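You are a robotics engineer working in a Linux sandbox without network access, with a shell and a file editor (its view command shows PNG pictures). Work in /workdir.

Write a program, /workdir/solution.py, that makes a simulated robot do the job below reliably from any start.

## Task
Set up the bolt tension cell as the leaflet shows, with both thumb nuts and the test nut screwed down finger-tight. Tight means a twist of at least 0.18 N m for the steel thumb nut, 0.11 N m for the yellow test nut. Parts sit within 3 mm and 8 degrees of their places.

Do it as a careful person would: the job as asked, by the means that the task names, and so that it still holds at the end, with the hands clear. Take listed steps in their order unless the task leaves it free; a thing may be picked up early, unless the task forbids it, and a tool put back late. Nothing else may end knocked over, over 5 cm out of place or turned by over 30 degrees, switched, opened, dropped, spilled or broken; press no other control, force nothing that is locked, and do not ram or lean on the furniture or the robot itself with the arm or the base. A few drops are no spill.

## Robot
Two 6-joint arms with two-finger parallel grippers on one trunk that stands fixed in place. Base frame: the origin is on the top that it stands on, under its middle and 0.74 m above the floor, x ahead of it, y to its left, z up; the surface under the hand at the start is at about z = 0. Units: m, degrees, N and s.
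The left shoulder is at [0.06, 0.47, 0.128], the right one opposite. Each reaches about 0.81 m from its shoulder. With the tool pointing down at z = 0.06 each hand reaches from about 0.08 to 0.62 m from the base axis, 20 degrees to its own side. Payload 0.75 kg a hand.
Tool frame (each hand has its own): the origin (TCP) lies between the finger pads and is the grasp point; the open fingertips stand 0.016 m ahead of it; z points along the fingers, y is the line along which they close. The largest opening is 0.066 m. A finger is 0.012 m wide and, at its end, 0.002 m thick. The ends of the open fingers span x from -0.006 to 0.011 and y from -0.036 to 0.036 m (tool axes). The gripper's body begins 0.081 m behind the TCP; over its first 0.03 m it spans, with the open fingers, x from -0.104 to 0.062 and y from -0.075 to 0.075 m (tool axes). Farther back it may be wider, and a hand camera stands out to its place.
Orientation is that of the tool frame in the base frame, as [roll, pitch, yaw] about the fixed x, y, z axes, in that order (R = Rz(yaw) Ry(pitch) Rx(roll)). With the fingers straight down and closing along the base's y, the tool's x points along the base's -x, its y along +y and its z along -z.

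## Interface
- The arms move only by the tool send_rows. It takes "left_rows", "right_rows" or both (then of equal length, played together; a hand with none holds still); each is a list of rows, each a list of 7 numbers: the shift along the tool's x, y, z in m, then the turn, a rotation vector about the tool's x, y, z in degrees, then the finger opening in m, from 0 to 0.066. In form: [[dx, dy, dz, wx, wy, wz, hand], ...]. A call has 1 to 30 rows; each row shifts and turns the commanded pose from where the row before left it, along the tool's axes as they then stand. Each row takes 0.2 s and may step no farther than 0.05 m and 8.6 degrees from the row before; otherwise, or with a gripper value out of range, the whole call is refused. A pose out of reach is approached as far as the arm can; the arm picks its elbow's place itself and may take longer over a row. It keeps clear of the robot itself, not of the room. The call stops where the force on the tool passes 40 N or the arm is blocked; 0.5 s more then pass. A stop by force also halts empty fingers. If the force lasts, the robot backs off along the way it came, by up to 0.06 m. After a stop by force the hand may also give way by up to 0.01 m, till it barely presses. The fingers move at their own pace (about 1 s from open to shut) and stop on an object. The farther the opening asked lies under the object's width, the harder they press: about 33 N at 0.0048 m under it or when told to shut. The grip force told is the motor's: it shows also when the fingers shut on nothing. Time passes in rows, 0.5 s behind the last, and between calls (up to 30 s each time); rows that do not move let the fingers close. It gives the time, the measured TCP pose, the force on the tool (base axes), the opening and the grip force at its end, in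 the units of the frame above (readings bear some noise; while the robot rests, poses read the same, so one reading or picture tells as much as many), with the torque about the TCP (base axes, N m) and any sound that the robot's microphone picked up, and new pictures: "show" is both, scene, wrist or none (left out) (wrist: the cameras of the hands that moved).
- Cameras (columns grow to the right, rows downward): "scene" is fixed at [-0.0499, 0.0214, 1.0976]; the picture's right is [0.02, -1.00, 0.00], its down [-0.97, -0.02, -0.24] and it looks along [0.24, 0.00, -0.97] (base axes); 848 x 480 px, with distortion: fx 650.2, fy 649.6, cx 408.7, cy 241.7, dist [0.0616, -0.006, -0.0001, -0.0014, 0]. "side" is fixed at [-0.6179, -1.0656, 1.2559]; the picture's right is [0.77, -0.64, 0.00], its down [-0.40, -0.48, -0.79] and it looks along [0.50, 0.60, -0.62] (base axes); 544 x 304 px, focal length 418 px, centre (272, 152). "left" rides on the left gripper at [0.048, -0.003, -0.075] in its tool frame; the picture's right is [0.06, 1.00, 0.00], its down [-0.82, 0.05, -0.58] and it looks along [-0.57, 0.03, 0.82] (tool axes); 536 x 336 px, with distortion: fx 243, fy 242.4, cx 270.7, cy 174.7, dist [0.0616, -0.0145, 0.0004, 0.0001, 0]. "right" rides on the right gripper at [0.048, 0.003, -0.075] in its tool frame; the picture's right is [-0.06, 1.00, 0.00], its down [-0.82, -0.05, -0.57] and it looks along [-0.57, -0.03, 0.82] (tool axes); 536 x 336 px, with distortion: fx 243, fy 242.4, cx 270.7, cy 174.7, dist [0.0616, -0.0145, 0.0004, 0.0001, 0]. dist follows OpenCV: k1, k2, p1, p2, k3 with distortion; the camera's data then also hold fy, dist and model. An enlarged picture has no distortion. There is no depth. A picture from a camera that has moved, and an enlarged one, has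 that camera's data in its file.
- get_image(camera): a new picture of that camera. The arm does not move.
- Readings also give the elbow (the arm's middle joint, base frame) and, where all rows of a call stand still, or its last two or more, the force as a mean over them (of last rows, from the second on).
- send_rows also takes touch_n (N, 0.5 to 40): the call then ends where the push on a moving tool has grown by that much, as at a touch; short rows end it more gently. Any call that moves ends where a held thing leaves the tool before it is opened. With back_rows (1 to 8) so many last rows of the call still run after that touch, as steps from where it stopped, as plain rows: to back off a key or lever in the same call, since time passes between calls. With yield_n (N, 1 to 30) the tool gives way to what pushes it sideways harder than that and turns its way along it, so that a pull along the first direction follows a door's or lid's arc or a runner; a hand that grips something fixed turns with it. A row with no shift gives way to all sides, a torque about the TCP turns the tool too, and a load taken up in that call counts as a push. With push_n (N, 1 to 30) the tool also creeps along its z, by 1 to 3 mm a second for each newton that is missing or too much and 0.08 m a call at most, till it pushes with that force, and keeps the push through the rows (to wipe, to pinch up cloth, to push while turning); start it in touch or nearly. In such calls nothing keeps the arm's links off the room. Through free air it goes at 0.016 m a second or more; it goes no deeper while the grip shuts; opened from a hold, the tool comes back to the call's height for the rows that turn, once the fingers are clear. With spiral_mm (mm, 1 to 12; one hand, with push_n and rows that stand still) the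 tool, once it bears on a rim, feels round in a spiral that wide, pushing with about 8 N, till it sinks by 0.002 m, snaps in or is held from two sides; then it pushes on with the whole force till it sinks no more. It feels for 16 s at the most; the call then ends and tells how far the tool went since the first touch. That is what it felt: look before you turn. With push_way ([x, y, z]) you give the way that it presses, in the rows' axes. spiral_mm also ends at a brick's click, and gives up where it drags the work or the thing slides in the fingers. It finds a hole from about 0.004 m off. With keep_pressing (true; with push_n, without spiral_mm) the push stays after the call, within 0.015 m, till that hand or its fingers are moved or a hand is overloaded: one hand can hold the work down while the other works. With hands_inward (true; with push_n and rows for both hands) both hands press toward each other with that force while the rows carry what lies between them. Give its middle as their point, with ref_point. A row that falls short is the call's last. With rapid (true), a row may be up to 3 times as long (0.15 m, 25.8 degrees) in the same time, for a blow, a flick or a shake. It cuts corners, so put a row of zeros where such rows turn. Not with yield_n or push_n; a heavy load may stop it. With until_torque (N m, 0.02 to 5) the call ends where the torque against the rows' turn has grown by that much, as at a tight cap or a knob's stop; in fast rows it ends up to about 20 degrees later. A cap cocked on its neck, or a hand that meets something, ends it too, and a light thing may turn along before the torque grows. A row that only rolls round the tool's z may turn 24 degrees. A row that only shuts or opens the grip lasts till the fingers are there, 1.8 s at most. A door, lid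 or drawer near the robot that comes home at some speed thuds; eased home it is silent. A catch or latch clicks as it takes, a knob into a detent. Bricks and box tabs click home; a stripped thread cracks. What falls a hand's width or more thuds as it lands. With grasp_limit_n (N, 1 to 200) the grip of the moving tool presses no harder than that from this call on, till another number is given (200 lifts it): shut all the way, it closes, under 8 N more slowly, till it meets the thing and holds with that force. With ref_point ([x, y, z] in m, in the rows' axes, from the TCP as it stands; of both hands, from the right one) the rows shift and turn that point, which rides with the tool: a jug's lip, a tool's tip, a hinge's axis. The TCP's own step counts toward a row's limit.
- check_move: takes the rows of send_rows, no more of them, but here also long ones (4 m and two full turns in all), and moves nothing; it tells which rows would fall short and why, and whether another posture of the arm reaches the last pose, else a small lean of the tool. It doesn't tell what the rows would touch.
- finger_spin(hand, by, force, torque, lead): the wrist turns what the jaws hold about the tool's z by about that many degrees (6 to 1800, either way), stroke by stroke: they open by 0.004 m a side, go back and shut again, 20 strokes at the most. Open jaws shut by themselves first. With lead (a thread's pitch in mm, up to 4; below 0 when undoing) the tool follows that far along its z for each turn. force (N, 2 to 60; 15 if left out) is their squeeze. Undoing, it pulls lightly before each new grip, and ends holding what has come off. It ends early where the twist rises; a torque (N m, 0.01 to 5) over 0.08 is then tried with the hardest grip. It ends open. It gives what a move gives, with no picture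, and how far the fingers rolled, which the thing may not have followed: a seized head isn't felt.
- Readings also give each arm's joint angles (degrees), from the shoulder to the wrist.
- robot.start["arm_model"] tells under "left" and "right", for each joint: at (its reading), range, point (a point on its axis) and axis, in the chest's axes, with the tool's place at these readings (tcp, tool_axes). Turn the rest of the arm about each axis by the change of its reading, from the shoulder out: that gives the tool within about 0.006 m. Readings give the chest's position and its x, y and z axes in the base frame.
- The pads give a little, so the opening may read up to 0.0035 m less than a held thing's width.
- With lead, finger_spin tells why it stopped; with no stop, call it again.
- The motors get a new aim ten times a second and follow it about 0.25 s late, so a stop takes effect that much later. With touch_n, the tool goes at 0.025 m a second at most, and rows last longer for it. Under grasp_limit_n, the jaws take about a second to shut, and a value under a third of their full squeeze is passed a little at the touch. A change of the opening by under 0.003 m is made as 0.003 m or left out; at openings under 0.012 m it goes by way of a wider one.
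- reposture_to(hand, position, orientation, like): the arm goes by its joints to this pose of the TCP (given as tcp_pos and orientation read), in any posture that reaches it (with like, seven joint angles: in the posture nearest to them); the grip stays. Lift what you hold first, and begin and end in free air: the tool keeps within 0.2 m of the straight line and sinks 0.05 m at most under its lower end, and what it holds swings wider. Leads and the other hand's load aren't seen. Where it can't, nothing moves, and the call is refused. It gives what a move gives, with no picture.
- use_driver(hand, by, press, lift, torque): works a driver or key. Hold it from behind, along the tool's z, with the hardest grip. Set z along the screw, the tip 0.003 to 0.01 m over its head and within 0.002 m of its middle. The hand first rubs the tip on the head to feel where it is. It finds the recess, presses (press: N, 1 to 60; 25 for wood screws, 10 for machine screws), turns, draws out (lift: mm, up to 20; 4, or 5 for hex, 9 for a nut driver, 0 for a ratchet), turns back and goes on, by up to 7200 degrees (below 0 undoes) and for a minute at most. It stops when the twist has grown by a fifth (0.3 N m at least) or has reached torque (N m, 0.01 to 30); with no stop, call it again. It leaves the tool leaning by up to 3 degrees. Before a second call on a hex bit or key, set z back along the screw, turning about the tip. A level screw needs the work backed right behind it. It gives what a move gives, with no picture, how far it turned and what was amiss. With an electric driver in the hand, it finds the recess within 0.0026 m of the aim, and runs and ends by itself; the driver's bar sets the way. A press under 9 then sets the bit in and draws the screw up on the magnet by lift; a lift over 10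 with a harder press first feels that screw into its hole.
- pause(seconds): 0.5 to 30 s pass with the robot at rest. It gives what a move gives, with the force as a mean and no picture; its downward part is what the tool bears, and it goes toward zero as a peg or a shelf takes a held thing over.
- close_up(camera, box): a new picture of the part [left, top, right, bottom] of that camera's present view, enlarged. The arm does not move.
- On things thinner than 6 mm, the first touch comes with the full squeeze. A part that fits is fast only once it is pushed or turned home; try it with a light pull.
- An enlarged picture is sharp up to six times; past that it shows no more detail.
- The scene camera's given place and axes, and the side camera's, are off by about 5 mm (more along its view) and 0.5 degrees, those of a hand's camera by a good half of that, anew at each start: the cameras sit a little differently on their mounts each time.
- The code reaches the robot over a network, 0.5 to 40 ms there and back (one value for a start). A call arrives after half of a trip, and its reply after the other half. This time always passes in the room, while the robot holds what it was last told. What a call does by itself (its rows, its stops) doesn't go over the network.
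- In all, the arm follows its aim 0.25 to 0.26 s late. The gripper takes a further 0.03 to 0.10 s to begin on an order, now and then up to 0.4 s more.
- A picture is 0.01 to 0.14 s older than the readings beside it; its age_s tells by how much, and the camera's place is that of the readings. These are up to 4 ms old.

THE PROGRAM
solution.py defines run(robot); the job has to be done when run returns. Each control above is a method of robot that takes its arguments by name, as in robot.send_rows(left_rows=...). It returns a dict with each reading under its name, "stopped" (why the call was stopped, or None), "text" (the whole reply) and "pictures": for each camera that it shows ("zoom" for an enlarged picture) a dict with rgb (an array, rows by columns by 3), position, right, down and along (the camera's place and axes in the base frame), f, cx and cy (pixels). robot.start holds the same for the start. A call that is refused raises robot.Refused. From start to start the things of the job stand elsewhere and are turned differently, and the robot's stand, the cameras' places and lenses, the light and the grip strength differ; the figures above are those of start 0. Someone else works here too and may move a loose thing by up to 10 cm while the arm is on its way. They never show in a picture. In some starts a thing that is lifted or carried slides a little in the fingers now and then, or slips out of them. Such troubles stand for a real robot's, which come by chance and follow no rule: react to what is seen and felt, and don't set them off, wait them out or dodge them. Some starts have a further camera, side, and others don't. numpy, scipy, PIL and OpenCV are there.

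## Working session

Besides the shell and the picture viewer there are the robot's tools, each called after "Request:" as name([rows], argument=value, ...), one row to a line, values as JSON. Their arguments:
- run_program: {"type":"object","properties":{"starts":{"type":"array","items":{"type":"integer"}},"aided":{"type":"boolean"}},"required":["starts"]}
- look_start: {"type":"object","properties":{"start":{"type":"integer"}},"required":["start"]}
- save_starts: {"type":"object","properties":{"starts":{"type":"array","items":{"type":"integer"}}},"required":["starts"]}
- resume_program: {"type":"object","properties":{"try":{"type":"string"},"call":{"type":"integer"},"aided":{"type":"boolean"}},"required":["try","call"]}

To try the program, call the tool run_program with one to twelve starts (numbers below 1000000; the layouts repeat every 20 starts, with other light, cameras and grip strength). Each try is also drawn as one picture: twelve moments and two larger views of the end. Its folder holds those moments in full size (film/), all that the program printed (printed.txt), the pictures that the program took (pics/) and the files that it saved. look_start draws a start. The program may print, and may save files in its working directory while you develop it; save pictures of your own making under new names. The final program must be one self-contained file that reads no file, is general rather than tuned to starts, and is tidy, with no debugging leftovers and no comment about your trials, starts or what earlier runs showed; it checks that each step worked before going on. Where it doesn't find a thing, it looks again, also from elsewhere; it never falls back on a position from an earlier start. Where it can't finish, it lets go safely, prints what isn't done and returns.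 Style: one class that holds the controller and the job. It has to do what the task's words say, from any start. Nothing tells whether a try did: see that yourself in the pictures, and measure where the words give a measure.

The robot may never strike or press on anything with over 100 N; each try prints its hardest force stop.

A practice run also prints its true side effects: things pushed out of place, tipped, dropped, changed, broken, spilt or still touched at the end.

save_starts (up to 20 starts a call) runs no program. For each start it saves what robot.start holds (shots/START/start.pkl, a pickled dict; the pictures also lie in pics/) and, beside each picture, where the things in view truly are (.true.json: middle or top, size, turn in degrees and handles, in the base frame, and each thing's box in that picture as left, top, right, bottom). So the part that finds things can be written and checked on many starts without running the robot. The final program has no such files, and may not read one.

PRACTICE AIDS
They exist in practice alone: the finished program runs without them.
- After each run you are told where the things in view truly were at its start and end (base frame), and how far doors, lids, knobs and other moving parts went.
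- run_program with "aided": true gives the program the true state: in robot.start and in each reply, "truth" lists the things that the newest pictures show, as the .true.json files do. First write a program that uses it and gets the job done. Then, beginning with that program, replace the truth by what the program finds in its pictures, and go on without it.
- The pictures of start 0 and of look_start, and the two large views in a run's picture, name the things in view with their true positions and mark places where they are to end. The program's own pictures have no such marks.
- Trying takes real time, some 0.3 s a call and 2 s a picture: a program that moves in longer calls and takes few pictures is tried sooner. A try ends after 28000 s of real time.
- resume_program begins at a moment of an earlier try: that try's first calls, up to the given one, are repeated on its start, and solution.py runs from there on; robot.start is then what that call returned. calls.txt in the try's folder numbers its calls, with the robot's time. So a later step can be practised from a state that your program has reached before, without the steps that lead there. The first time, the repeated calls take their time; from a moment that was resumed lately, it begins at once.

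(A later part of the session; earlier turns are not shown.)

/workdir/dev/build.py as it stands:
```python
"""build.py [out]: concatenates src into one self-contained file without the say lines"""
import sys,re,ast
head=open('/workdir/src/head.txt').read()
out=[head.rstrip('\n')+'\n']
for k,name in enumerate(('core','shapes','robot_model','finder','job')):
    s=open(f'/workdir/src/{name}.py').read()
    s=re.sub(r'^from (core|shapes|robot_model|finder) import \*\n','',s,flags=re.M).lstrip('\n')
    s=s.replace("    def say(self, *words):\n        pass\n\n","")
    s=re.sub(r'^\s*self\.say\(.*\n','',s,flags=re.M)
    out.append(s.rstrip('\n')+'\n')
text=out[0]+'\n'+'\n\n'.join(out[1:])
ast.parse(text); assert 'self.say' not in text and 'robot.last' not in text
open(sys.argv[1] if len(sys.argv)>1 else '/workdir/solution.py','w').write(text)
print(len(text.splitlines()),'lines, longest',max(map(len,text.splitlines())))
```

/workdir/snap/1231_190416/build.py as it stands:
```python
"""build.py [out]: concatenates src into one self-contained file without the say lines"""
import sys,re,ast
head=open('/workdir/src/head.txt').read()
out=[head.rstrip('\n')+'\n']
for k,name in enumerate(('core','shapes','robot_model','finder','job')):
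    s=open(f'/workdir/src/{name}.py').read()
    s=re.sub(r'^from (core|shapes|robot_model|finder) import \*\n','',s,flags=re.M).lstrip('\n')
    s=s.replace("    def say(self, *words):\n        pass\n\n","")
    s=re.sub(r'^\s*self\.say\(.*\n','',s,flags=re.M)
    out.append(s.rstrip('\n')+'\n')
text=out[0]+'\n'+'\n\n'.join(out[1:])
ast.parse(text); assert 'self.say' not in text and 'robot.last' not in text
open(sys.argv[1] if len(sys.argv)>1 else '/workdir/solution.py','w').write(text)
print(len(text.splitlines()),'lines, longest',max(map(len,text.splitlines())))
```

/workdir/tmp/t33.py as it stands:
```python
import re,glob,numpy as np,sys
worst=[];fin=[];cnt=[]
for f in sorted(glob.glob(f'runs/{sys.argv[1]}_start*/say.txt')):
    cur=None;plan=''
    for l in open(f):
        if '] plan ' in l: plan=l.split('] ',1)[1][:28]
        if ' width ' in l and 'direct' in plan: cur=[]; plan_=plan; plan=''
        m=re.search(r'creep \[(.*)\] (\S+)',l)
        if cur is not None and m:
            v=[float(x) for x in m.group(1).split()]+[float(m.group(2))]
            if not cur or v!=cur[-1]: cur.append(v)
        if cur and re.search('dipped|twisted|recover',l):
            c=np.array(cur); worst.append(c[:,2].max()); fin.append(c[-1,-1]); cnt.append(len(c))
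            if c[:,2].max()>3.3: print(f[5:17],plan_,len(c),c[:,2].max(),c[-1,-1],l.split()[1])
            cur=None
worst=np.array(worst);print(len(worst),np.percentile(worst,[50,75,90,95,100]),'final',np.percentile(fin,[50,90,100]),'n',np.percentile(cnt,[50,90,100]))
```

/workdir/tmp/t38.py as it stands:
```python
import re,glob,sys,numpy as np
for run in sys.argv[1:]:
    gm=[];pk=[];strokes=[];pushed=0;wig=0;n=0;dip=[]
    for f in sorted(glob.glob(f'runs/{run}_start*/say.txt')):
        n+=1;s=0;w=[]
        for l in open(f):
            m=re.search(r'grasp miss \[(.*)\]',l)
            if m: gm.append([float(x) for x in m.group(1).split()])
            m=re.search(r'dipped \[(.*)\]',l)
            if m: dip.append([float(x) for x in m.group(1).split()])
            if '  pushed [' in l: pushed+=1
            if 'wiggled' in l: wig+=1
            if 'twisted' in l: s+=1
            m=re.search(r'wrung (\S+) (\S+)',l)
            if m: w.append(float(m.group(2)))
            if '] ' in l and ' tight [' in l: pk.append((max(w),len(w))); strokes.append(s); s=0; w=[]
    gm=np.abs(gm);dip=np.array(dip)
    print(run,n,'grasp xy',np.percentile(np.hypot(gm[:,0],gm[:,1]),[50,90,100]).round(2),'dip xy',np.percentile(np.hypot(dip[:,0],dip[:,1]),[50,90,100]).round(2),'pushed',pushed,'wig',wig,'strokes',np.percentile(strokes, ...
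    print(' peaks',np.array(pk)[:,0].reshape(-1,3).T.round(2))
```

Request:
run_program(starts=[303,400,401,403,404,406,411,413,415,417,418,419])

```text
start 303: the program ran to its end; ended at 325 s after 195 calls; force stops 0; side effects: none; picture: runs/032_start303/film.png
truly, at the start (base frame, m): bolt head holder middle [0.193, -0.027, 0.024], turned 88.0 degrees; yellow test bolt middle [0.42, 0.163, 0.046], turned -161.0 degrees; load cell ring middle [0.365, 0.286, 0.023], turned 18.0 degrees; cell spacer sleeve middle [0.232, 0.029, 0.031], turned -40.0 degrees; cell spacer sleeve middle [0.224, -0.384, 0.031], turned -50.0 degrees; bearing plate middle [0.365, -0.235, 0.025], turned -90.0 degrees; brass bolt bush middle [0.342, 0.349, 0.024], turned 26.0 degrees; hardened washer middle [0.27, -0.185, 0.023], turned -90.0 degrees; steel thumb nut middle [0.295, 0.362, 0.02], turned 126.0 degrees; steel thumb nut middle [0.259, -0.327, 0.02], turned -42.0 degrees; yellow test nut middle [0.415, -0.266, 0.017], turned -95.0 degrees; tension cell base middle [0.31, -0.035, 0.05], turned -90.0 degrees; tension cell work board middle [0.31, -0.035, 0.013], turned -90.0 degrees; tension cell leaflet middle [0.545, -0.035, 0.133], turned -90.0 degrees
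truly, at the end (base frame, m): bolt head holder middle [0.31, -0.035, 0.036], turned 90.0 degrees; yellow test bolt middle [0.309, -0.034, 0.074], turned 150.0 degrees; load cell ring middle [0.365, 0.286, 0.023], turned 18.0 degrees; cell spacer sleeve middle [0.232, 0.029, 0.031], turned -40.0 degrees; cell spacer sleeve middle [0.224, -0.384, 0.031], turned -50.0 degrees; bearing plate middle [0.365, -0.235, 0.025], turned -90.0 degrees; brass bolt bush middle [0.342, 0.349, 0.024], turned 26.0 degrees; hardened washer middle [0.27, -0.185, 0.023], turned -90.0 degrees; steel thumb nut middle [0.295, 0.362, 0.02], turned 126.0 degrees; steel thumb nut middle [0.259, -0.327, 0.02], turned -42.0 degrees; yellow test nut middle [0.415, -0.266, 0.017], turned -95.0 degrees; tension cell base middle [0.31, -0.035, 0.05], turned -90.0 degrees; tension cell work board middle [0.31, -0.035, 0.013], turned -90.0 degrees; tension cell leaflet middle [0.545, -0.035, 0.133], turned -90.0 degrees; orange cloth middle [0.279, -0.532, 0.022], its own corners [[0.346, -0.505, 0.017], [0.326, -0.617, 0.022], [0.333, -0.561, 0.052], [0.242, -0.446, 0.001]], 22% lying open

start 400: the program ran to its end; ended at 1085 s after 683 calls; force stops 0; side effects: none; picture: runs/032_start400/film.png
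truly, at the start (base frame, m): bolt head holder middle [0.168, 0.168, 0.019], turned 2.0 degrees; yellow test bolt middle [0.402, 0.067, 0.046], turned 132.0 degrees; load cell ring middle [0.403, 0.197, 0.023], turned -78.0 degrees; cell spacer sleeve middle [0.307, 0.167, 0.031], turned -9.0 degrees; cell spacer sleeve middle [0.276, -0.348, 0.031], turned 38.0 degrees; bearing plate middle [0.365, -0.235, 0.025], turned -90.0 degrees; brass bolt bush middle [0.402, 0.353, 0.024], turned 101.0 degrees; hardened washer middle [0.27, -0.185, 0.023], turned -90.0 degrees; steel thumb nut middle [0.244, 0.314, 0.02], turned -86.0 degrees; steel thumb nut middle [0.204, -0.161, 0.02], turned -172.0 degrees; yellow test nut middle [0.402, -0.419, 0.017], turned -136.0 degrees; tension cell base middle [0.31, -0.035, 0.05], turned -90.0 degrees; tension cell work board middle [0.31, -0.035, 0.013], turned -90.0 degrees; tension cell leaflet middle [0.545, -0.035, 0.133], turned -90.0 degrees
truly, at the end (base frame, m): bolt head holder middle [0.311, -0.034, 0.036], turned 89.0 degrees; yellow test bolt middle [0.311, -0.034, 0.074], turned 84.0 degrees; load cell ring middle [0.31, -0.034, 0.059], turned -102.0 degrees; cell spacer sleeve middle [0.311, 0.021, 0.053], turned -24.0 degrees; cell spacer sleeve middle [0.311, -0.089, 0.053], turned 66.0 degrees; bearing plate middle [0.31, -0.035, 0.076], turned -90.0 degrees; brass bolt bush middle [0.311, -0.034, 0.082], turned 51.0 degrees; hardened washer middle [0.31, -0.034, 0.096], turned -91.0 degrees; steel thumb nut middle [0.311, 0.021, 0.089], turned -83.0 degrees; steel thumb nut middle [0.311, -0.089, 0.089], turned -160.0 degrees; yellow test nut middle [0.31, -0.034, 0.103], turned 54.0 degrees; orange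 cloth middle [0.279, -0.532, 0.022], its own corners [[0.346, -0.505, 0.017], [0.326, -0.617, 0.022], [0.333, -0.561, 0.052], [0.242, -0.446, 0.001]], 22% lying open
The cell is built and its three nuts are tight.

start 401: the program ran to its end; ended at 1251 s after 864 calls; force stops 0; side effects: none; picture: runs/032_start401/film.png
truly, at the start (base frame, m): bolt head holder middle [0.211, 0.219, 0.024], turned 20.0 degrees; yellow test bolt middle [0.414, 0.097, 0.046], turned -3.0 degrees; load cell ring middle [0.398, 0.199, 0.023], turned 41.0 degrees; cell spacer sleeve middle [0.279, 0.126, 0.031], turned 130.0 degrees; cell spacer sleeve middle [0.201, -0.148, 0.031], turned -48.0 degrees; bearing plate middle [0.365, -0.235, 0.025], turned -90.0 degrees; brass bolt bush middle [0.314, 0.341, 0.024], turned 57.0 degrees; hardened washer middle [0.27, -0.185, 0.023], turned -90.0 degrees; steel thumb nut middle [0.201, 0.281, 0.02], turned 65.0 degrees; steel thumb nut middle [0.233, -0.404, 0.02], turned 6.0 degrees; yellow test nut middle [0.416, -0.308, 0.017], turned -131.0 degrees; tension cell base middle [0.31, -0.035, 0.05], turned -90.0 degrees; tension cell work board middle [0.31, -0.035, 0.013], turned -90.0 degrees; tension cell leaflet middle [0.545, -0.035, 0.133], turned -90.0 degrees
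truly, at the end (base frame, m): bolt head holder middle [0.311, -0.035, 0.036], turned -91.0 degrees; yellow test bolt middle [0.311, -0.035, 0.074], turned -36.0 degrees; load cell ring middle [0.311, -0.036, 0.059], turned 18.0 degrees; cell spacer sleeve middle [0.311, 0.019, 0.053], turned 125.0 degrees; cell spacer sleeve middle [0.311, -0.089, 0.053], turned -63.0 degrees; bearing plate middle [0.31, -0.036, 0.076], turned -90.0 degrees; brass bolt bush middle [0.311, -0.035, 0.082], turned 27.0 degrees; hardened washer middle [0.311, -0.035, 0.096], turned -76.0 degrees; steel thumb nut middle [0.311, 0.02, 0.089], turned 86.0 degrees; steel thumb nut middle [0.311, -0.09, 0.089], turned 73.0 degrees; yellow test nut middle [0.311, -0.035, 0.103], turned -6.0 degrees; orange cloth middle [0.279, -0.532, 0.022], its own corners [[0.346, -0.505, 0.017], [0.326, -0.617, 0.022], [0.333, -0.561, 0.052], [0.242, -0.446, 0.001]], 22% lying open
The cell is built and its three nuts are tight.

start 403: the program ran to its end; ended at 1121 s after 747 calls; force stops 0; side effects: none; picture: runs/032_start403/film.png
truly, at the start (base frame, m): bolt head holder middle [0.193, -0.027, 0.024], turned 88.0 degrees; yellow test bolt middle [0.42, 0.163, 0.046], turned -161.0 degrees; load cell ring middle [0.365, 0.286, 0.023], turned 18.0 degrees; cell spacer sleeve middle [0.232, 0.029, 0.031], turned -40.0 degrees; cell spacer sleeve middle [0.224, -0.384, 0.031], turned -50.0 degrees; bearing plate middle [0.365, -0.235, 0.025], turned -90.0 degrees; brass bolt bush middle [0.342, 0.349, 0.024], turned 26.0 degrees; hardened washer middle [0.27, -0.185, 0.023], turned -90.0 degrees; steel thumb nut middle [0.295, 0.362, 0.02], turned 126.0 degrees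; steel thumb nut middle [0.259, -0.327, 0.02], turned -42.0 degrees; yellow test nut middle [0.415, -0.266, 0.017], turned -95.0 degrees; tension cell base middle [0.31, -0.035, 0.05], turned -90.0 degrees; tension cell work board middle [0.31, -0.035, 0.013], turned -90.0 degrees; tension cell leaflet middle [0.545, -0.035, 0.133], turned -90.0 degrees
truly, at the end (base frame, m): bolt head holder middle [0.31, -0.034, 0.036], turned 89.0 degrees; yellow test bolt middle [0.31, -0.034, 0.074], turned 143.0 degrees; load cell ring middle [0.31, -0.033, 0.059], turned -20.0 degrees; cell spacer sleeve middle [0.311, 0.021, 0.053], turned -25.0 degrees; cell spacer sleeve middle [0.31, -0.089, 0.053], turned -19.0 degrees; bearing plate middle [0.31, -0.035, 0.076], turned -90.0 degrees; brass bolt bush middle [0.31, -0.034, 0.082], turned -16.0 degrees; hardened washer middle [0.31, -0.034, 0.096], turned -76.0 degrees; steel thumb nut middle [0.31, 0.021, 0.089], turned 116.0 degrees; steel thumb nut middle [0.31, -0.089, 0.089], turned -1.0 degrees; yellow test nut middle [0.31, -0.034, 0.103], turned -7.0 degrees; orange cloth middle [0.279, -0.532, 0.022], its own corners [[0.346, -0.505, 0.017], [0.326, -0.617, 0.022], [0.333, -0.561, 0.052], [0.242, -0.446, 0.001]], 22% lying open
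The cell is built and its three nuts are tight.

start 404: the program ran to its end; ended at 1122 s after 702 calls; force stops 0; side effects: none; picture: runs/032_start404/film.png
truly, at the start (base frame, m): bolt head holder middle [0.183, 0.247, 0.024], turned 65.0 degrees; yellow test bolt middle [0.403, -0.108, 0.046], turned -41.0 degrees; load cell ring middle [0.457, 0.219, 0.018], turned -178.0 degrees; cell spacer sleeve middle [0.209, 0.045, 0.031], turned 19.0 degrees; cell spacer sleeve middle [0.194, -0.194, 0.031], turned -157.0 degrees; bearing plate middle [0.365, -0.235, 0.025], turned -90.0 degrees; brass bolt bush middle [0.318, 0.34, 0.024], turned -30.0 degrees; hardened washer middle [0.27, -0.185, 0.023], turned -90.0 degrees; steel thumb nut middle [0.217, 0.301, 0.02], turned 86.0 degrees; steel thumb nut middle [0.187, -0.29, 0.02], turned -115.0 degrees; yellow test nut middle [0.402, -0.367, 0.017], turned -124.0 degrees; tension cell base middle [0.31, -0.035, 0.05], turned -90.0 degrees; tension cell work board middle [0.31, -0.035, 0.013], turned -90.0 degrees; tension cell leaflet middle [0.545, -0.035, 0.133], turned -90.0 degrees
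truly, at the end (base frame, m): bolt head holder middle [0.31, -0.035, 0.036], turned 88.0 degrees; yellow test bolt middle [0.31, -0.035, 0.074], turned -37.0 degrees; load cell ring middle [0.311, -0.036, 0.059], turned 165.0 degrees; cell spacer sleeve middle [0.311, 0.019, 0.053], turned 34.0 degrees; cell spacer sleeve middle [0.31, -0.091, 0.053], turned -157.0 degrees; bearing plate middle [0.31, -0.036, 0.076], turned -90.0 degrees; brass bolt bush middle [0.31, -0.036, 0.082], turned -66.0 degrees; hardened washer middle [0.311, -0.035, 0.096], turned -92.0 degrees; steel thumb nut middle [0.311, 0.02, 0.089], turned 94.0 degrees; steel thumb nut middle [0.31, -0.09, 0.089], turned -105.0 degrees; yellow test nut middle [0.31, -0.035, 0.103], turned 53.0 degrees; orange cloth middle [0.279, -0.532, 0.022], its own corners [[0.346, -0.505, 0.017], [0.326, -0.617, 0.022], [0.333, -0.561, 0.052], [0.242, -0.446, 0.001]], 22% lying open
ring: the ring is not where it was expected
The cell is built and its three nuts are tight.

start 406: the program ran to its end; ended at 1120 s after 740 calls; force stops 0; side effects: none; picture: runs/032_start406/film.png
truly, at the start (base frame, m): bolt head holder middle [0.261, 0.15, 0.024], turned 29.0 degrees; yellow test bolt middle [0.419, 0.174, 0.046], turned -24.0 degrees; load cell ring middle [0.456, 0.294, 0.018], turned -152.0 degrees; cell spacer sleeve middle [0.184, -0.002, 0.031], turned -116.0 degrees; cell spacer sleeve middle [0.188, -0.217, 0.031], turned -177.0 degrees; bearing plate middle [0.365, -0.235, 0.025], turned -90.0 degrees; brass bolt bush middle [0.337, 0.303, 0.024], turned 30.0 degrees; hardened washer middle [0.27, -0.185, 0.023], turned -90.0 degrees; steel thumb nut middle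 [0.255, 0.337, 0.02], turned 138.0 degrees; steel thumb nut middle [0.271, -0.142, 0.02], turned 167.0 degrees; yellow test nut middle [0.438, -0.391, 0.017], turned 33.0 degrees; tension cell base middle [0.31, -0.035, 0.05], turned -90.0 degrees; tension cell work board middle [0.31, -0.035, 0.013], turned -90.0 degrees; tension cell leaflet middle [0.545, -0.035, 0.133], turned -90.0 degrees
truly, at the end (base frame, m): bolt head holder middle [0.311, -0.034, 0.036], turned 89.0 degrees; yellow test bolt middle [0.31, -0.034, 0.074], turned -37.0 degrees; load cell ring middle [0.311, -0.034, 0.059], turned 142.0 degrees; cell spacer sleeve middle [0.311, 0.021, 0.053], turned -108.0 degrees; cell spacer sleeve middle [0.311, -0.09, 0.053], turned 180.0 degrees; bearing plate middle [0.31, -0.035, 0.076], turned -90.0 degrees; brass bolt bush middle [0.31, -0.034, 0.082], turned -14.0 degrees; hardened washer middle [0.31, -0.034, 0.096], turned -92.0 degrees; steel thumb nut middle [0.311, 0.021, 0.089], turned 122.0 degrees; steel thumb nut middle [0.311, -0.089, 0.089], turned 176.0 degrees; yellow test nut middle [0.31, -0.034, 0.103], turned -129.0 degrees; orange cloth middle [0.279, -0.532, 0.022], its own corners [[0.346, -0.505, 0.017], [0.326, -0.617, 0.022], [0.333, -0.561, 0.052], [0.242, -0.446, 0.001]], 22% lying open
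The cell is built and its three nuts are tight.

start 411: the program ran to its end; ended at 1109 s after 706 calls; force stops 0; side effects: none; picture: runs/032_start411/film.png
truly, at the start (base frame, m): bolt head holder middle [0.342, 0.248, 0.024], turned 167.0 degrees; yellow test bolt middle [0.416, -0.014, 0.046], turned -80.0 degrees; load cell ring middle [0.434, 0.296, 0.023], turned 79.0 degrees; cell spacer sleeve middle [0.229, 0.156, 0.031], turned 148.0 degrees; cell spacer sleeve middle [0.205, -0.197, 0.031], turned -14.0 degrees; bearing plate middle [0.365, -0.235, 0.025], turned -90.0 degrees; brass bolt bush middle [0.371, 0.358, 0.024], turned 151.0 degrees; hardened washer middle [0.27, -0.185, 0.023], turned -90.0 degrees; steel thumb nut middle [0.213, 0.275, 0.02], turned 76.0 degrees; steel thumb nut middle [0.249, -0.247, 0.02], turned -51.0 degrees; yellow test nut middle [0.423, -0.402, 0.017], turned -169.0 degrees; tension cell base middle [0.31, -0.035, 0.05], turned -90.0 degrees; tension cell work board middle [0.31, -0.035, 0.013], turned -90.0 degrees; tension cell leaflet middle [0.545, -0.035, 0.133], turned -90.0 degrees
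truly, at the end (base frame, m): bolt head holder middle [0.31, -0.035, 0.036], turned 89.0 degrees; yellow test bolt middle [0.31, -0.035, 0.075], turned -96.0 degrees; load cell ring middle [0.31, -0.035, 0.06], turned 44.0 degrees; cell spacer sleeve middle [0.31, 0.021, 0.053], turned 146.0 degrees; cell spacer sleeve middle [0.31, -0.09, 0.053], turned -15.0 degrees; bearing plate middle [0.31, -0.035, 0.076], turned -90.0 degrees; brass bolt bush middle [0.31, -0.035, 0.083], turned 115.0 degrees; hardened washer middle [0.31, -0.034, 0.097], turned -110.0 degrees; steel thumb nut middle [0.311, 0.02, 0.089], turned 85.0 degrees; steel thumb nut middle [0.31, -0.09, 0.089], turned -20.0 degrees; yellow test nut middle [0.31, -0.035, 0.104], turned -7.0 degrees; orange cloth middle [0.279, -0.532, 0.022], its own corners [[0.346, -0.505, 0.017], [0.326, -0.617, 0.022], [0.333, -0.561, 0.052], [0.242, -0.446, 0.001]], 22% lying open
thumb nut: the thumb nut is not where it was expected
The cell is built and its three nuts are tight.

start 413: the program ran to its end; ended at 1165 s after 765 calls; force stops 0; side effects: none; picture: runs/032_start413/film.png
truly, at the start (base frame, m): bolt head holder middle [0.186, -0.002, 0.024], turned 39.0 degrees; yellow test bolt middle [0.42, 0.174, 0.046], turned -118.0 degrees; load cell ring middle [0.451, 0.282, 0.019], turned 121.0 degrees; cell spacer sleeve middle [0.307, 0.117, 0.031], turned 57.0 degrees; cell spacer sleeve middle [0.185, -0.232, 0.031], turned 42.0 degrees; bearing plate middle [0.365, -0.235, 0.025], turned -90.0 degrees; brass bolt bush middle [0.327, 0.327, 0.024], turned 27.0 degrees; hardened washer middle [0.27, -0.185, 0.023], turned -90.0 degrees; steel thumb nut middle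 [0.214, 0.269, 0.02], turned -102.0 degrees; steel thumb nut middle [0.253, -0.348, 0.02], turned 76.0 degrees; yellow test nut middle [0.374, -0.38, 0.017], turned 38.0 degrees; tension cell base middle [0.31, -0.035, 0.05], turned -90.0 degrees; tension cell work board middle [0.31, -0.035, 0.013], turned -90.0 degrees; tension cell leaflet middle [0.545, -0.035, 0.133], turned -90.0 degrees
truly, at the end (base frame, m): bolt head holder middle [0.311, -0.034, 0.036], turned 89.0 degrees; yellow test bolt middle [0.311, -0.034, 0.075], turned -157.0 degrees; load cell ring middle [0.311, -0.035, 0.059], turned 59.0 degrees; cell spacer sleeve middle [0.311, 0.021, 0.053], turned 56.0 degrees; cell spacer sleeve middle [0.31, -0.09, 0.053], turned 32.0 degrees; bearing plate middle [0.31, -0.035, 0.076], turned -90.0 degrees; brass bolt bush middle [0.31, -0.035, 0.082], turned -14.0 degrees; hardened washer middle [0.31, -0.034, 0.096], turned -98.0 degrees; steel thumb nut middle [0.311, 0.021, 0.089], turned -104.0 degrees; steel thumb nut middle [0.311, -0.089, 0.089], turned 117.0 degrees; yellow test nut middle [0.311, -0.034, 0.104], turned -126.0 degrees; orange cloth middle [0.279, -0.532, 0.022], its own corners [[0.346, -0.505, 0.017], [0.326, -0.617, 0.022], [0.333, -0.561, 0.052], [0.242, -0.446, 0.001]], 22% lying open
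The cell is built and its three nuts are tight.

start 415: the program ran to its end; ended at 1181 s after 767 calls; force stops 0; side effects: none; picture: runs/032_start415/film.png
truly, at the start (base frame, m): bolt head holder middle [0.155, 0.196, 0.014], turned 85.0 degrees; yellow test bolt middle [0.402, -0.041, 0.046], turned -169.0 degrees; load cell ring middle [0.378, 0.23, 0.023], turned 115.0 degrees; cell spacer sleeve middle [0.262, 0.085, 0.031], turned -151.0 degrees; cell spacer sleeve middle [0.197, -0.253, 0.031], turned 7.0 degrees; bearing plate middle [0.365, -0.235, 0.025], turned -90.0 degrees; brass bolt bush middle [0.439, 0.255, 0.024], turned 126.0 degrees; hardened washer middle [0.27, -0.185, 0.023], turned -90.0 degrees; steel thumb nut middle [0.288, 0.32, 0.02], turned -113.0 degrees; steel thumb nut middle [0.308, -0.39, 0.02], turned 107.0 degrees; yellow test nut middle [0.416, -0.276, 0.017], turned 112.0 degrees; tension cell base middle [0.31, -0.035, 0.05], turned -90.0 degrees; tension cell work board middle [0.31, -0.035, 0.013], turned -90.0 degrees; tension cell leaflet middle [0.545, -0.035, 0.133], turned -90.0 degrees
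truly, at the end (base frame, m): bolt head holder middle [0.311, -0.034, 0.036], turned -91.0 degrees; yellow test bolt middle [0.311, -0.034, 0.074], turned -156.0 degrees; load cell ring middle [0.311, -0.034, 0.059], turned 87.0 degrees; cell spacer sleeve middle [0.311, 0.021, 0.053], turned -155.0 degrees; cell spacer sleeve middle [0.311, -0.089, 0.053], turned 8.0 degrees; bearing plate middle [0.31, -0.034, 0.076], turned -90.0 degrees; brass bolt bush middle [0.31, -0.034, 0.082], turned 97.0 degrees; hardened washer middle [0.31, -0.034, 0.096], turned -91.0 degrees; steel thumb nut middle [0.311, 0.021, 0.089], turned -128.0 degrees; steel thumb nut middle [0.311, -0.089, 0.089], turned 167.0 degrees; yellow test nut middle [0.31, -0.034, 0.103], turned -127.0 degrees; orange cloth middle [0.279, -0.532, 0.022], its own corners [[0.346, -0.505, 0.017], [0.326, -0.617, 0.022], [0.333, -0.561, 0.052], [0.242, -0.446, 0.001]], 22% lying open
The cell is built and its three nuts are tight.

start 417: the program ran to its end; ended at 1276 s after 941 calls; force stops 0; side effects: none; picture: runs/032_start417/film.png
truly, at the start (base frame, m): bolt head holder middle [0.245, 0.255, 0.024], turned 66.0 degrees; yellow test bolt middle [0.384, -0.125, 0.046], turned -5.0 degrees; load cell ring middle [0.398, 0.219, 0.023], turned 85.0 degrees; cell spacer sleeve middle [0.29, 0.16, 0.031], turned -52.0 degrees; cell spacer sleeve middle [0.24, -0.369, 0.031], turned -149.0 degrees; bearing plate middle [0.365, -0.235, 0.025], turned -90.0 degrees; brass bolt bush middle [0.405, 0.322, 0.024], turned 116.0 degrees; hardened washer middle [0.27, -0.185, 0.023], turned -90.0 degrees; steel thumb nut middle [0.265, 0.345, 0.02], turned 16.0 degrees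; steel thumb nut middle [0.217, -0.28, 0.02], turned 51.0 degrees; yellow test nut middle [0.363, -0.382, 0.017], turned -154.0 degrees; tension cell base middle [0.31, -0.035, 0.05], turned -90.0 degrees; tension cell work board middle [0.31, -0.035, 0.013], turned -90.0 degrees; tension cell leaflet middle [0.549, -0.03, 0.133], turned -90.0 degrees
truly, at the end (base frame, m): bolt head holder middle [0.311, -0.035, 0.036], turned 89.0 degrees; yellow test bolt middle [0.31, -0.035, 0.074], turned 23.0 degrees; load cell ring middle [0.31, -0.034, 0.059], turned 61.0 degrees; cell spacer sleeve middle [0.31, 0.02, 0.053], turned -64.0 degrees; cell spacer sleeve middle [0.31, -0.09, 0.053], turned -86.0 degrees; bearing plate middle [0.311, -0.035, 0.076], turned -90.0 degrees; brass bolt bush middle [0.311, -0.035, 0.082], turned 74.0 degrees; hardened washer middle [0.311, -0.034, 0.096], turned -90.0 degrees; steel thumb nut middle [0.311, 0.02, 0.089], turned 4.0 degrees; steel thumb nut middle [0.31, -0.09, 0.089], turned 131.0 degrees; yellow test nut middle [0.31, -0.034, 0.103], turned 50.0 degrees; orange cloth middle [0.279, -0.532, 0.022], its own corners [[0.346, -0.505, 0.017], [0.326, -0.617, 0.022], [0.333, -0.561, 0.052], [0.242, -0.446, 0.001]], 22% lying open
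sleeve: the right arm stopped: stopped in row 13 (right hand): the held thing left the tool; the commanded pose is now the measured one
thumb nut: the thumb nut is not where it was expected
The cell is built and its three nuts are tight.

start 418: the program ran to its end; ended at 1306 s after 836 calls; force stops 0; side effects: none; picture: runs/032_start418/film.png
truly, at the start (base frame, m): bolt head holder middle [0.213, -0.015, 0.024], turned 162.0 degrees; yellow test bolt middle [0.399, 0.001, 0.046], turned -42.0 degrees; load cell ring middle [0.452, 0.217, 0.019], turned -4.0 degrees; cell spacer sleeve middle [0.312, 0.164, 0.031], turned -19.0 degrees; cell spacer sleeve middle [0.218, -0.215, 0.031], turned -35.0 degrees; bearing plate middle [0.365, -0.235, 0.025], turned -90.0 degrees; brass bolt bush middle [0.333, 0.353, 0.024], turned -179.0 degrees; hardened washer middle [0.27, -0.185, 0.023], turned -90.0 degrees; steel thumb nut middle [0.28, 0.294, 0.02], turned -153.0 degrees; steel thumb nut middle [0.189, -0.295, 0.02], turned -151.0 degrees; yellow test nut middle [0.454, -0.298, 0.009], turned 89.0 degrees; tension cell base middle [0.31, -0.035, 0.05], turned -90.0 degrees; tension cell work board middle [0.31, -0.035, 0.013], turned -90.0 degrees; tension cell leaflet middle [0.545, -0.035, 0.133], turned -90.0 degrees
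truly, at the end (base frame, m): bolt head holder middle [0.311, -0.034, 0.036], turned 89.0 degrees; yellow test bolt middle [0.311, -0.034, 0.075], turned -36.0 degrees; load cell ring middle [0.311, -0.034, 0.06], turned -65.0 degrees; cell spacer sleeve middle [0.311, 0.021, 0.053], turned -35.0 degrees; cell spacer sleeve middle [0.31, -0.089, 0.053], turned -30.0 degrees; bearing plate middle [0.311, -0.034, 0.076], turned -90.0 degrees; brass bolt bush middle [0.311, -0.034, 0.083], turned 143.0 degrees; hardened washer middle [0.31, -0.034, 0.097], turned -91.0 degrees; steel thumb nut middle [0.311, 0.021, 0.089], turned -151.0 degrees; steel thumb nut middle [0.311, -0.089, 0.089], turned -140.0 degrees; yellow test nut middle [0.311, -0.033, 0.104], turned 114.0 degrees; orange cloth middle [0.279, -0.532, 0.022], its own corners [[0.346, -0.505, 0.017], [0.326, -0.617, 0.022], [0.333, -0.561, 0.052], [0.242, -0.446, 0.001]], 22% lying open
bolt: the left arm stopped: stopped in row 7 (left hand): the held thing left the tool; the commanded pose is now the measured one
bush: the left arm stopped: stopped in row 5 (left hand): the held thing left the tool; the commanded pose is now the measured one
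The cell is built and its three nuts are tight.

start 419: the program ran to its end; ended at 1258 s after 801 calls; force stops 0; side effects: none; picture: runs/032_start419/film.png
truly, at the start (base frame, m): bolt head holder middle [0.188, -0.012, 0.024], turned 28.0 degrees; yellow test bolt middle [0.387, -0.005, 0.046], turned 53.0 degrees; load cell ring middle [0.418, 0.175, 0.023], turned -74.0 degrees; cell spacer sleeve middle [0.187, -0.071, 0.031], turned -139.0 degrees; cell spacer sleeve middle [0.266, -0.19, 0.031], turned 145.0 degrees; bearing plate middle [0.365, -0.285, 0.025], turned -90.0 degrees; brass bolt bush middle [0.472, 0.245, 0.011], turned 91.0 degrees; hardened washer middle [0.27, -0.235, 0.023], turned -90.0 degrees; steel thumb nut middle [0.268, 0.24, 0.02], turned -166.0 degrees; steel thumb nut middle [0.203, -0.235, 0.02], turned 52.0 degrees; yellow test nut middle [0.45, -0.388, 0.009], turned -92.0 degrees; tension cell base middle [0.31, -0.085, 0.05], turned -90.0 degrees; tension cell work board middle [0.31, -0.085, 0.013], turned -90.0 degrees; tension cell leaflet middle [0.547, -0.091, 0.133], turned -90.0 degrees
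truly, at the end (base frame, m): bolt head holder middle [0.31, -0.085, 0.036], turned 89.0 degrees; yellow test bolt middle [0.311, -0.084, 0.074], turned 23.0 degrees; load cell ring middle [0.311, -0.085, 0.059], turned -74.0 degrees; cell spacer sleeve middle [0.31, -0.029, 0.053], turned -153.0 degrees; cell spacer sleeve middle [0.31, -0.14, 0.053], turned 148.0 degrees; bearing plate middle [0.31, -0.085, 0.076], turned -90.0 degrees; brass bolt bush middle [0.31, -0.085, 0.082], turned 164.0 degrees; hardened washer middle [0.31, -0.085, 0.096], turned -79.0 degrees; steel thumb nut middle [0.31, -0.03, 0.089], turned 168.0 degrees; steel thumb nut middle [0.31, -0.14, 0.089], turned 56.0 degrees; yellow test nut middle [0.311, -0.084, 0.103], turned 112.0 degrees; orange cloth middle [0.279, -0.582, 0.022], its own corners [[0.346, -0.555, 0.017], [0.326, -0.667, 0.022], [0.333, -0.611, 0.052], [0.242, -0.496, 0.001]], 22% lying open
bush: the right arm stopped: stopped in row 4 (right hand): the held thing left the tool; the commanded pose is now the measured one
test nut: the right arm stopped: stopped in row 17 (right hand): the held thing left the tool; the commanded pose is now the measured one
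The cell is built and its three nuts are tight.
```

```bash
cd /workdir && ./py dev/build.py && python3 dev/lint.py solution.py && cp solution.py final_033.py; for r in 029 032; do echo == $r; ./py tmp/t33.py $r; done; ./py tmp/t38.py 032; grep -h "plan \|released" runs/032_start303/say.txt | cut -c1-110; for s in 401 417; do echo == $s; grep -E "plan |released|checkpoint|recover" runs/032_start$s/say.txt | cut -c1-100; done
```

```text
1865 lines, longest 120
unused top {'run'}
unused methods []
unused methods ['__init__']
attrs never read {None}
== 029
029_start180 plan ring direct left 0.4 [- 5 4.42 0.35 dipped
029_start184 plan plate direct right 0.13 5 3.82 0.34 dipped
029_start189 plan plate direct right 1.41 5 3.65 0.74 dipped
029_start191 plan holder direct left 0.46 4 5.93 0.58 dipped
029_start194 plan plate direct right 1.42 17 3.42 0.31 dipped
029_start195 plan ring direct left 0.91 [ 13 3.42 0.62 dipped
029_start198 plan plate direct right 0.12 8 4.9 0.48 dipped
029_start199 plan ring direct left 1.71 [ 8 3.39 0.43 dipped
124 [0.755  1.93   2.791  3.4155 5.93  ] final [0.575 0.83  0.9  ] n [ 4. 10. 19.]
== 032
032_start400 plan holder direct left 0.61 3 4.74 0.46 dipped
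032_start417 plan plate direct right 0.13 9 3.73 0.32 dipped
032_start418 plan plate direct right 0.12 6 4.22 0.34 dipped
032_start418 plan bush direct left 0.35 [ 10 6.25 0.42 dipped
124 [0.655  1.6175 2.392  3.0315 6.25  ] final [0.585 0.857 1.29 ] n [ 4.   9.7 20. ]
032 12 grasp xy [0.47 0.86 1.11] dip xy [0.67 1.38 2.49] pushed 21 wig 12 strokes [8. 8.]
 peaks [[0.28 0.26 0.27 0.28 0.27 0.28 0.28 0.27 0.29 0.3  0.27]
 [0.29 0.27 0.24 0.28 0.26 0.29 0.26 0.27 0.33 0.3  0.28]
 [0.23 0.22 0.23 0.28 0.24 0.25 0.24 0.22 0.26 0.24 0.22]]
[137] plan holder direct right 0.05 [ 73.1   27.1   87.51  -0.    65.39 -15.43] [ 59.91  33.64  73.77  -0.    
[163]  released holder [  0.32   0.24  35.97  -0.06  -0.02 179.98]
[163] plan bolt direct left 0.35 [-41.62  22.44  92.48   3.16  55.46 -16.73] [-62.86  38.83  58.88  -2.2   72.
[195]  released bolt [-0.58 -0.5  73.79 -0.    0.01 60.02]
== 401
[133] == checkpoint holder t 158.4 cpu 65
[133] plan holder direct left 0.76 [-66.26  -1.26 130.35  12.89  51.01 -94.67] [-62.16  39.84  63.3 
[170]  released holder [ 0.4   0.13 36.    0.03 -0.1   0.18]
[170] == checkpoint bolt t 209.3 cpu 71
[170] plan bolt direct left 0.32 [-46.48  28.59  82.27  -0.31  59.15   1.65] [-63.1   37.64  61.    
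[207]  released bolt [-0.5  -0.01 73.79 -0.01 -0.03 60.45]
[207] == checkpoint ring t 251.6 cpu 76
[207] plan ring direct left 0.43 [-38.7   16.95 106.43  -0.21  46.62   1.  ] [-64.09  38.15  63.12  
[239]  released ring [ 0.05 -0.57 59.01  0.01  0.12 59.99]
[239] == checkpoint sleeve t 296.7 cpu 82
[239] plan sleeve direct left 0.0 [-57.72  17.24 102.4   -0.    60.36  -1.54] [-61.12  35.29  67.82 
[266]  released sleeve [-54.34   0.25  52.52   0.03   0.15  90.02]
[266] == checkpoint sleeve t 334.9 cpu 86
[266] plan sleeve direct right 0.01 [ 66.77   8.63 115.23   0.    56.14   6.8 ] [56.95 23.91 87.11 -
[305]  released sleeve [54.25  0.34 52.49 -0.1   0.17 75.08]
[305] == checkpoint plate t 390.3 cpu 92
[305] plan plate direct right 0.14 [ 38.12  14.85 108.58   0.    56.58 -51.92] [ 60.5   31.99  70.02
[339]  released plate [   0.45   -0.19   75.93    0.03    0.02 -179.95]
[339] == checkpoint thumb nut t 433.5 cpu 99
[339] plan thumb nut direct left 0.01 [-53.63  -9.34 141.43  -0.    47.91   6.07] [-61.13  33.63  64
[375]  released thumb nut [-54.83  -0.24  94.14   0.84  -0.86 -48.7 ]
[471] == checkpoint thumb nut t 638.6 cpu 112
[547] plan thumb nut direct right 0.56 [ 21.3  -19.   150.41  -0.    48.59   9.34] [56.99 21.72 84.3
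[577]  released thumb nut [ 54.7   -0.4   94.15  -0.36   0.55 -14.83]
[678] == checkpoint bush t 943.6 cpu 175
[678] plan bush direct left 0.65 [-27.36  -8.13 138.13   1.06  40.03  -4.66] [-64.09  37.02  59.32  
[709]  released bush [ 1.53  0.24 84.38  0.2   0.72 59.71]
[729] == checkpoint washer t 1034.7 cpu 184
[729] plan washer direct right 0.01 [ 53.98  10.56 115.83  -0.    53.6    8.95] [60.42 31.29 67.62  
[761]  released washer [  0.82  -0.03  96.     0.01   0.01 105.23]
[761] == checkpoint test nut t 1076.5 cpu 191
[761] plan test nut direct right 0.15 [ 24.73  16.36 107.88  -0.    55.76 -54.58] [60.42 30.65 66.9 
[793]  released test nut [ -0.56  -0.61 110.34   0.5    0.16 -26.2 ]
== 417
[131] == checkpoint holder t 148.9 cpu 56
[131] plan holder direct left 0.61 [-42.57  -3.71 133.3  -12.83  47.98  80.19] [-61.87  40.58  61.95
[165]  released holder [  -0.29    0.3    35.94    0.08    0.03 -179.99]
[165] == checkpoint bolt t 197.2 cpu 61
[165] plan bolt direct right 0.03 [46.62 28.13 82.45 -0.   69.43  6.67] [ 59.99  32.22  69.9    0.  
[202]  released bolt [ -0.18   0.49  73.81  -0.05  -0.04 120.14]
[202] == checkpoint ring t 250.0 cpu 67
[202] plan ring direct left 0.44 [-36.57  15.58 108.57  -0.18  45.84   0.87] [-63.79  38.88  61.81  
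[231]  released ring [ 0.62  0.47 59.01 -0.05  0.16 75.02]
[231] == checkpoint sleeve t 299.2 cpu 73
[231] plan sleeve direct left 0.01 [-53.46  14.26 106.98   0.    58.76  -6.6 ] [-60.84  35.99  66.58
[264]  released sleeve [-54.39  -0.3   52.51  -0.03   0.15  74.95]
[264] == checkpoint sleeve t 341.5 cpu 78
[326] plan sleeve direct right 0.19 [ 28.64 -16.34 144.2    0.    52.14  -0.14] [56.46 24.09 86.82  
[340] !! recover  None
[340] == checkpoint recover t 437.6 cpu 109
[429] plan sleeve direct right 0.16 [ 47.45   3.68 122.02   0.    54.3   52.47] [56.42 24.08 86.83  
[470]  released sleeve [ 55.12  -0.04  52.48   0.09   0.17 135.09]
[470] == checkpoint plate t 528.0 cpu 138
[470] plan plate direct right 0.13 [ 37.55  15.09 108.19  -0.    56.71 -52.6 ] [ 60.03  32.12  69.79
[507]  released plate [  -0.06    0.46   75.94    0.05    0.02 -180.  ]
[507] == checkpoint thumb nut t 573.7 cpu 145
[507] plan thumb nut direct left 0.0 [-31.45  -7.96 139.97   0.    48.     2.64] [-60.84  34.37  63.
[546]  released thumb nut [-54.8    0.06  94.59   1.37   0.3  -81.87]
[627] == checkpoint thumb nut t 758.6 cpu 157
[627] plan thumb nut direct right 0.01 [ 50.02  -6.78 138.67  -0.    48.11   2.09] [56.45 21.9  84.0
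[632] !! recover  None
[632] == checkpoint recover t 772.1 cpu 158
[641] plan thumb nut direct right 0.42 [ 26.41 -12.16 144.28  -0.    47.88  32.03] [56.45 21.9  84.0
[670]  released thumb nut [54.82 -0.25 94.54 -0.1   0.56  9.32]
[736] == checkpoint bush t 948.1 cpu 176
[736] plan bush direct left 0.66 [-23.65   7.49 118.7    1.06  43.84  -4.93] [-63.79  37.81  57.93  
[767]  released bush [ 2.21  1.36 82.   -0.14  0.04 44.28]
[767] plan bush direct right 0.64 [ 63.75  33.75  65.13  -9.36  84.6  -69.59] [ 64.06  33.89  64.89 
[806]  released bush [ 0.19  0.06 82.    0.08 -0.07 44.45]
[806] == checkpoint washer t 1061.5 cpu 190
[806] plan washer direct right 0.0 [ 53.39  10.66 115.69  -0.    53.65  -4.63] [59.94 31.43 67.39  0
[836]  released washer [ 0.34 -0.61 95.98 -0.03 -0.   90.02]
[836] == checkpoint test nut t 1102.3 cpu 198
[836] plan test nut direct right 0.03 [ 15.95   5.1  124.5   -0.    50.4   19.42] [59.94 30.79 66.67
[866]  released test nut [ -0.72  -0.18 110.42   0.27  -0.2   42.25]
```

```bash
cd /workdir && awk -F'[][]' '$2>=752 && $2<=806' runs/032_start417/say.txt | grep -v creep | cut -c1-160; echo; for f in runs/032_*/say.txt; do grep -H -A2 "inspect bush" $f | grep -B1 -A1 "resting" | grep -v '^--' | sed 's/runs.032_start//; s/.say.txt//' | cut -c1-110; done
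```

```text
[754]   held 0.83 [-0.04  0.01  0.1   0.    0.05 -0.  ]
[754]   look left 0.8 1988 [-0.41  0.72 -0.35 -0.3  -0.01 -0.12] [0.13 0.2  0.15 0.08 0.06 0.05]
[757]   held 0.78 [ 0.04 -0.01 -0.07  0.01 -0.01 -0.01]
[757]   look left 0.82 1847 [ 0.1  -0.13 -0.31 -0.03  0.15  0.06] [0.11 0.17 0.12 0.07 0.05 0.05]
[758]   dipped [ 0.08  1.43 -2.4   0.61  0.16 -0.  ]
[759]   pressed [ 0.12  0.41 -2.58  0.17  0.11  0.01] [3.9, -7.3, 1.4]
[760]   pressed [ 1.39 -2.2   4.68 -0.69 -0.43  0.35] [1.2, -3.1, 14.9]
[761]   pushed [ 1.6  -2.22  3.74 -1.27 -0.8  -0.19] [1.3, -1.6, 17.2]
[762]   wiggled [ 1.2  -1.7   0.77 -1.01 -0.41 -0.72] [0.7, -1.0, 8.7]
[767]   look left 0.83 2876 [ 0.01  0.22 -0.   -0.12  0.11 -0.02] [0.1  0.13 0.09 0.06 0.05 0.04]
[767]   inspect bush 0.73 [ -0.05   0.07   0.13  -0.69   2.17 -44.23]
[767]   resting 0.74 [ 0.47 -1.06 -0.98 -2.13 -1.94 44.29]
[767]  released bush [ 2.21  1.36 82.   -0.14  0.04 44.28]
[767] plan bush direct right 0.64 [ 63.75  33.75  65.13  -9.36  84.6  -69.59] [ 64.06  33.89  64.89  -9.5   84.55 -69.98] [311.52 -35.37  82.  ]
[773]   look right 0.84 2678 [-0.7  -0.87 -0.13 -0.07 -0.39  0.04] [0.11 0.13 0.08 0.06 0.05 0.03]
[773]   inspect bush 0.83 [-0.02  0.16 -0.16  0.67  0.04  0.01]
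[773]   rival 0.84 12.0 12.0 6
[776]   look right 0.81 2675 [ 0.08 -0.1   0.44  0.01 -0.17 -0.06] [0.08 0.12 0.07 0.05 0.05 0.04]
[776]   inspect bush 0.81 [-0.25  0.68 -0.5   2.81  0.74 -0.15]
[779]  grasp miss [ 0.09 -0.07  0.66  0.09  0.07  0.16]
[780]  width 20.7 22
[783]   held 0.73 [-0.65 -0.21  0.39  1.08 -1.63  0.87]
[783]   look right 0.78 1994 [ 0.04 -0.31 -0.32  0.07  0.02 -0.02] [0.09 0.11 0.07 0.05 0.05 0.03]
[787]   held 0.78 [ 0.18  0.   -0.35  0.08  0.08  0.07]
[787]   look right 0.83 1962 [-0.15 -0.1   0.21  0.   -0.07  0.02] [0.13 0.17 0.08 0.06 0.05 0.03]
[790]   held 0.77 [-0.07 -0.    0.2  -0.08  0.11 -0.06]
[790]   look right 0.8 1977 [-0.34 -0.25 -0.08  0.04 -0.14 -0.02] [0.12 0.15 0.09 0.06 0.06 0.03]
[796]   held 0.79 [ 0.01  0.   -0.03  0.   -0.02  0.  ]
[796]   look right 0.8 2004 [-0.11 -0.12  0.15 -0.03 -0.03  0.01] [0.11 0.13 0.08 0.06 0.05 0.03]
[797]   dipped [-0.2  -0.08 -2.45  0.68  0.12 -0.71]
[798]   pressed [-1.11  0.14 -3.76 -0.17  0.14  0.18] [-2.1, -3.5, -1.4]
[799]   pressed [-0.18  0.26  4.25  0.3  -0.38 -0.19] [-0.9, 0.1, 16.1]
[800]   pushed [-0.13  0.35  1.62  0.65 -0.45 -0.13] [-1.4, -3.3, 15.6]
[801]   wiggled [-0.48  0.51 -1.37  0.65 -0.33 -0.55] [-3.1, -5.8, 9.3]
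[806]   look right 0.82 2703 [-0.29 -0.2  -0.05  0.01 -0.07  0.05] [0.1  0.13 0.08 0.05 0.05 0.03]
[806]   inspect bush 0.81 [  0.01  -0.01   0.03   0.39  -0.21 -44.43]
[806]   resting 0.78 [ 0.2  -0.28  1.78 -0.02  0.55 46.54]
[806]  released bush [ 0.19  0.06 82.    0.08 -0.07 44.45]
[806] == checkpoint washer t 1061.5 cpu 190
[806] plan washer direct right 0.0 [ 53.39  10.66 115.69  -0.    53.65  -4.63] [59.94 31.43 67.39  0.   81.19 -0.28] [311.52 -35.37  96.  ]

400:[519]   inspect bush 0.84 [ -0.2    0.33   0.42   0.29   0.99 -45.33]
400-[519]   resting 0.75 [ 0.79 -1.84 -3.25 -0.8  -0.93 45.79]
400-[519]  released bush [ 1.33 -0.06 85.28 -0.16  1.26 44.38]
400:[537]   inspect bush 0.78 [  0.01   0.01  -0.18  -0.58  -0.89 -43.56]
400-[537]   resting 0.76 [-0.17 -0.22  1.7   1.18 -0.69 -2.84]
400-[537] == checkpoint washer t 862.1 cpu 110
401:[709]   inspect bush 0.82 [ -0.06   0.09   0.15   0.05   0.74 -59.63]
401-[709]   resting 0.77 [ 0.55 -1.32 -2.35 -0.55 -0.46 65.21]
401-[709]  released bush [ 1.53  0.24 84.38  0.2   0.72 59.71]
401:[729]   inspect bush 0.77 [ 0.   -0.01 -0.09 -0.12  0.05  0.14]
401-[729]   resting 0.77 [ -0.13  -0.21   1.63   0.69  -0.56 -54.46]
401-[729] == checkpoint washer t 1034.7 cpu 184
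403:[596]   inspect bush 0.74 [ 0.01 -0.01 -0.06  0.04  0.04 -0.02]
403-[596]   resting 0.67 [ 0.63 -1.67 -2.9  -0.62 -0.09  4.46]
403-[596]  released bush [ 1.13  0.47 84.99  0.22  0.51 59.84]
403:[613]   inspect bush 0.76 [ -0.01   0.01  -0.06  -0.45  -0.47 -59.89]
403-[613]   resting 0.75 [-0.23 -0.37  1.65  0.53 -0.48 -4.88]
403-[613] == checkpoint washer t 912.0 cpu 132
404:[562]   inspect bush 0.75 [ -0.14   0.2    0.45  -0.29   1.03 -56.93]
404-[562]   resting 0.74 [ 0.02 -0.06  0.33 -0.68 -0.86 52.2 ]
404-[562]  released bush [ 1.27  0.64 81.99  0.06  0.05 59.88]
406:[601]   inspect bush 0.73 [ -0.04   0.05   0.12   0.05   0.56 -59.47]
406-[601]   resting 0.7 [-0.51  0.68  1.64 -0.43 -0.4  61.48]
406-[601]  released bush [ 0.16 -0.62 82.    0.08  0.03 59.5 ]
411:[558]   inspect bush 0.76 [ -0.09   0.14   0.26  -0.06   0.09 -43.73]
411-[558]   resting 0.72 [ 0.51 -0.73 -1.48  0.01 -0.33 48.12]
411-[558]  released bush [ 1.84  0.64 82.    0.04 -0.04 44.33]
413:[584]   inspect bush 0.84 [ -0.18   0.24   0.41   0.33   0.05 -47.32]
413-[584]   resting 0.72 [ 1.25 -1.25 -3.19  0.19 -0.1  46.98]
413-[584]  released bush [ 1.35  0.24 85.2  -0.11 -0.08 45.11]
413:[602]   inspect bush 0.78 [  0.03   0.03  -0.06  -0.49  -1.   -45.1 ]
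413-[602]   resting 0.76 [ 0.35  0.66 -1.32  1.3  -0.54  1.85]
413-[602] == checkpoint washer t 919.3 cpu 132
415:[608]   inspect bush 0.83 [ -0.17   0.23   0.31  -0.17   2.21 -59.86]
415-[608]   resting 0.75 [ 0.9  -1.89 -3.03 -1.4  -1.66 65.1 ]
415-[608]  released bush [ 1.34 -0.02 85.05  0.43  2.17 59.85]
415:[625]   inspect bush 0.78 [  0.01   0.01  -0.05   0.01  -0.19 -58.98]
415-[625]   resting 0.76 [-0.35 -0.46  1.6   0.16  0.01  4.  ]
415-[625] == checkpoint washer t 966.8 cpu 125
417:[767]   inspect bush 0.73 [ -0.05   0.07   0.13  -0.69   2.17 -44.23]
417-[767]   resting 0.74 [ 0.47 -1.06 -0.98 -2.13 -1.94 44.29]
417-[767]  released bush [ 2.21  1.36 82.   -0.14  0.04 44.28]
417:[806]   inspect bush 0.81 [  0.01  -0.01   0.03   0.39  -0.21 -44.43]
417-[806]   resting 0.78 [ 0.2  -0.28  1.78 -0.02  0.55 46.54]
417-[806]  released bush [ 0.19  0.06 82.    0.08 -0.07 44.45]
418:[582]   inspect bush 0.79 [-0.   -0.   -0.    0.02 -0.01  0.02]
418-[582]   resting 0.79 [ 0.36 -0.6  -1.15 -0.4  -0.28  3.86]
418-[582]  released bush [ 2.9   1.06 82.02  0.04 -0.08 59.62]
418:[627]   inspect bush 0.8 [ 0.05  0.09 -0.2   0.16 -0.29 -2.9 ]
418-[627]   resting 0.36 [-0.88 -1.93 -1.84  3.16 -2.64 -0.02]
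418-[631]   look right 0.82 2651 [-0.27 -0.11  0.1  -0.    0.05  0.02] [0.11 0.17 0.08 0.05 0.05 0.03]
418:[645]   inspect bush 0.8 [-0.07 -0.11  0.1  -0.42  0.03 -2.8 ]
418-[645]   resting 0.36 [-0.69 -1.8  -1.2   4.89 -2.68 -0.22]
418-[645] == checkpoint washer t 998.1 cpu 145
419:[555]   inspect bush 0.87 [ 0.03  0.02  0.23 -0.03  0.01  4.7 ]
419-[555]   resting 0.86 [ 0.1   0.11  0.77  0.09  0.01 -5.35]
419-[555]  released bush [ -90.47 -104.08   24.     -0.07    0.03  134.8 ]
419:[611]   inspect bush 0.79 [-0.02 -0.09  0.08 -0.26  0.07 -0.  ]
419-[611]   resting 0.75 [ 0.44  1.38 -2.42  2.42 -0.58 -1.43]
419-[611]  released bush [-0.4   0.34 84.34 -1.79 -1.57 74.84]
419:[626]   inspect bush 0.74 [-0.02 -0.03  0.13 -0.02  0.05 -0.03]
419-[626]   resting 0.68 [  0.23   0.46   0.69   1.58  -3.68 -71.62]
419-[626] == checkpoint washer t 978.3 cpu 144
```

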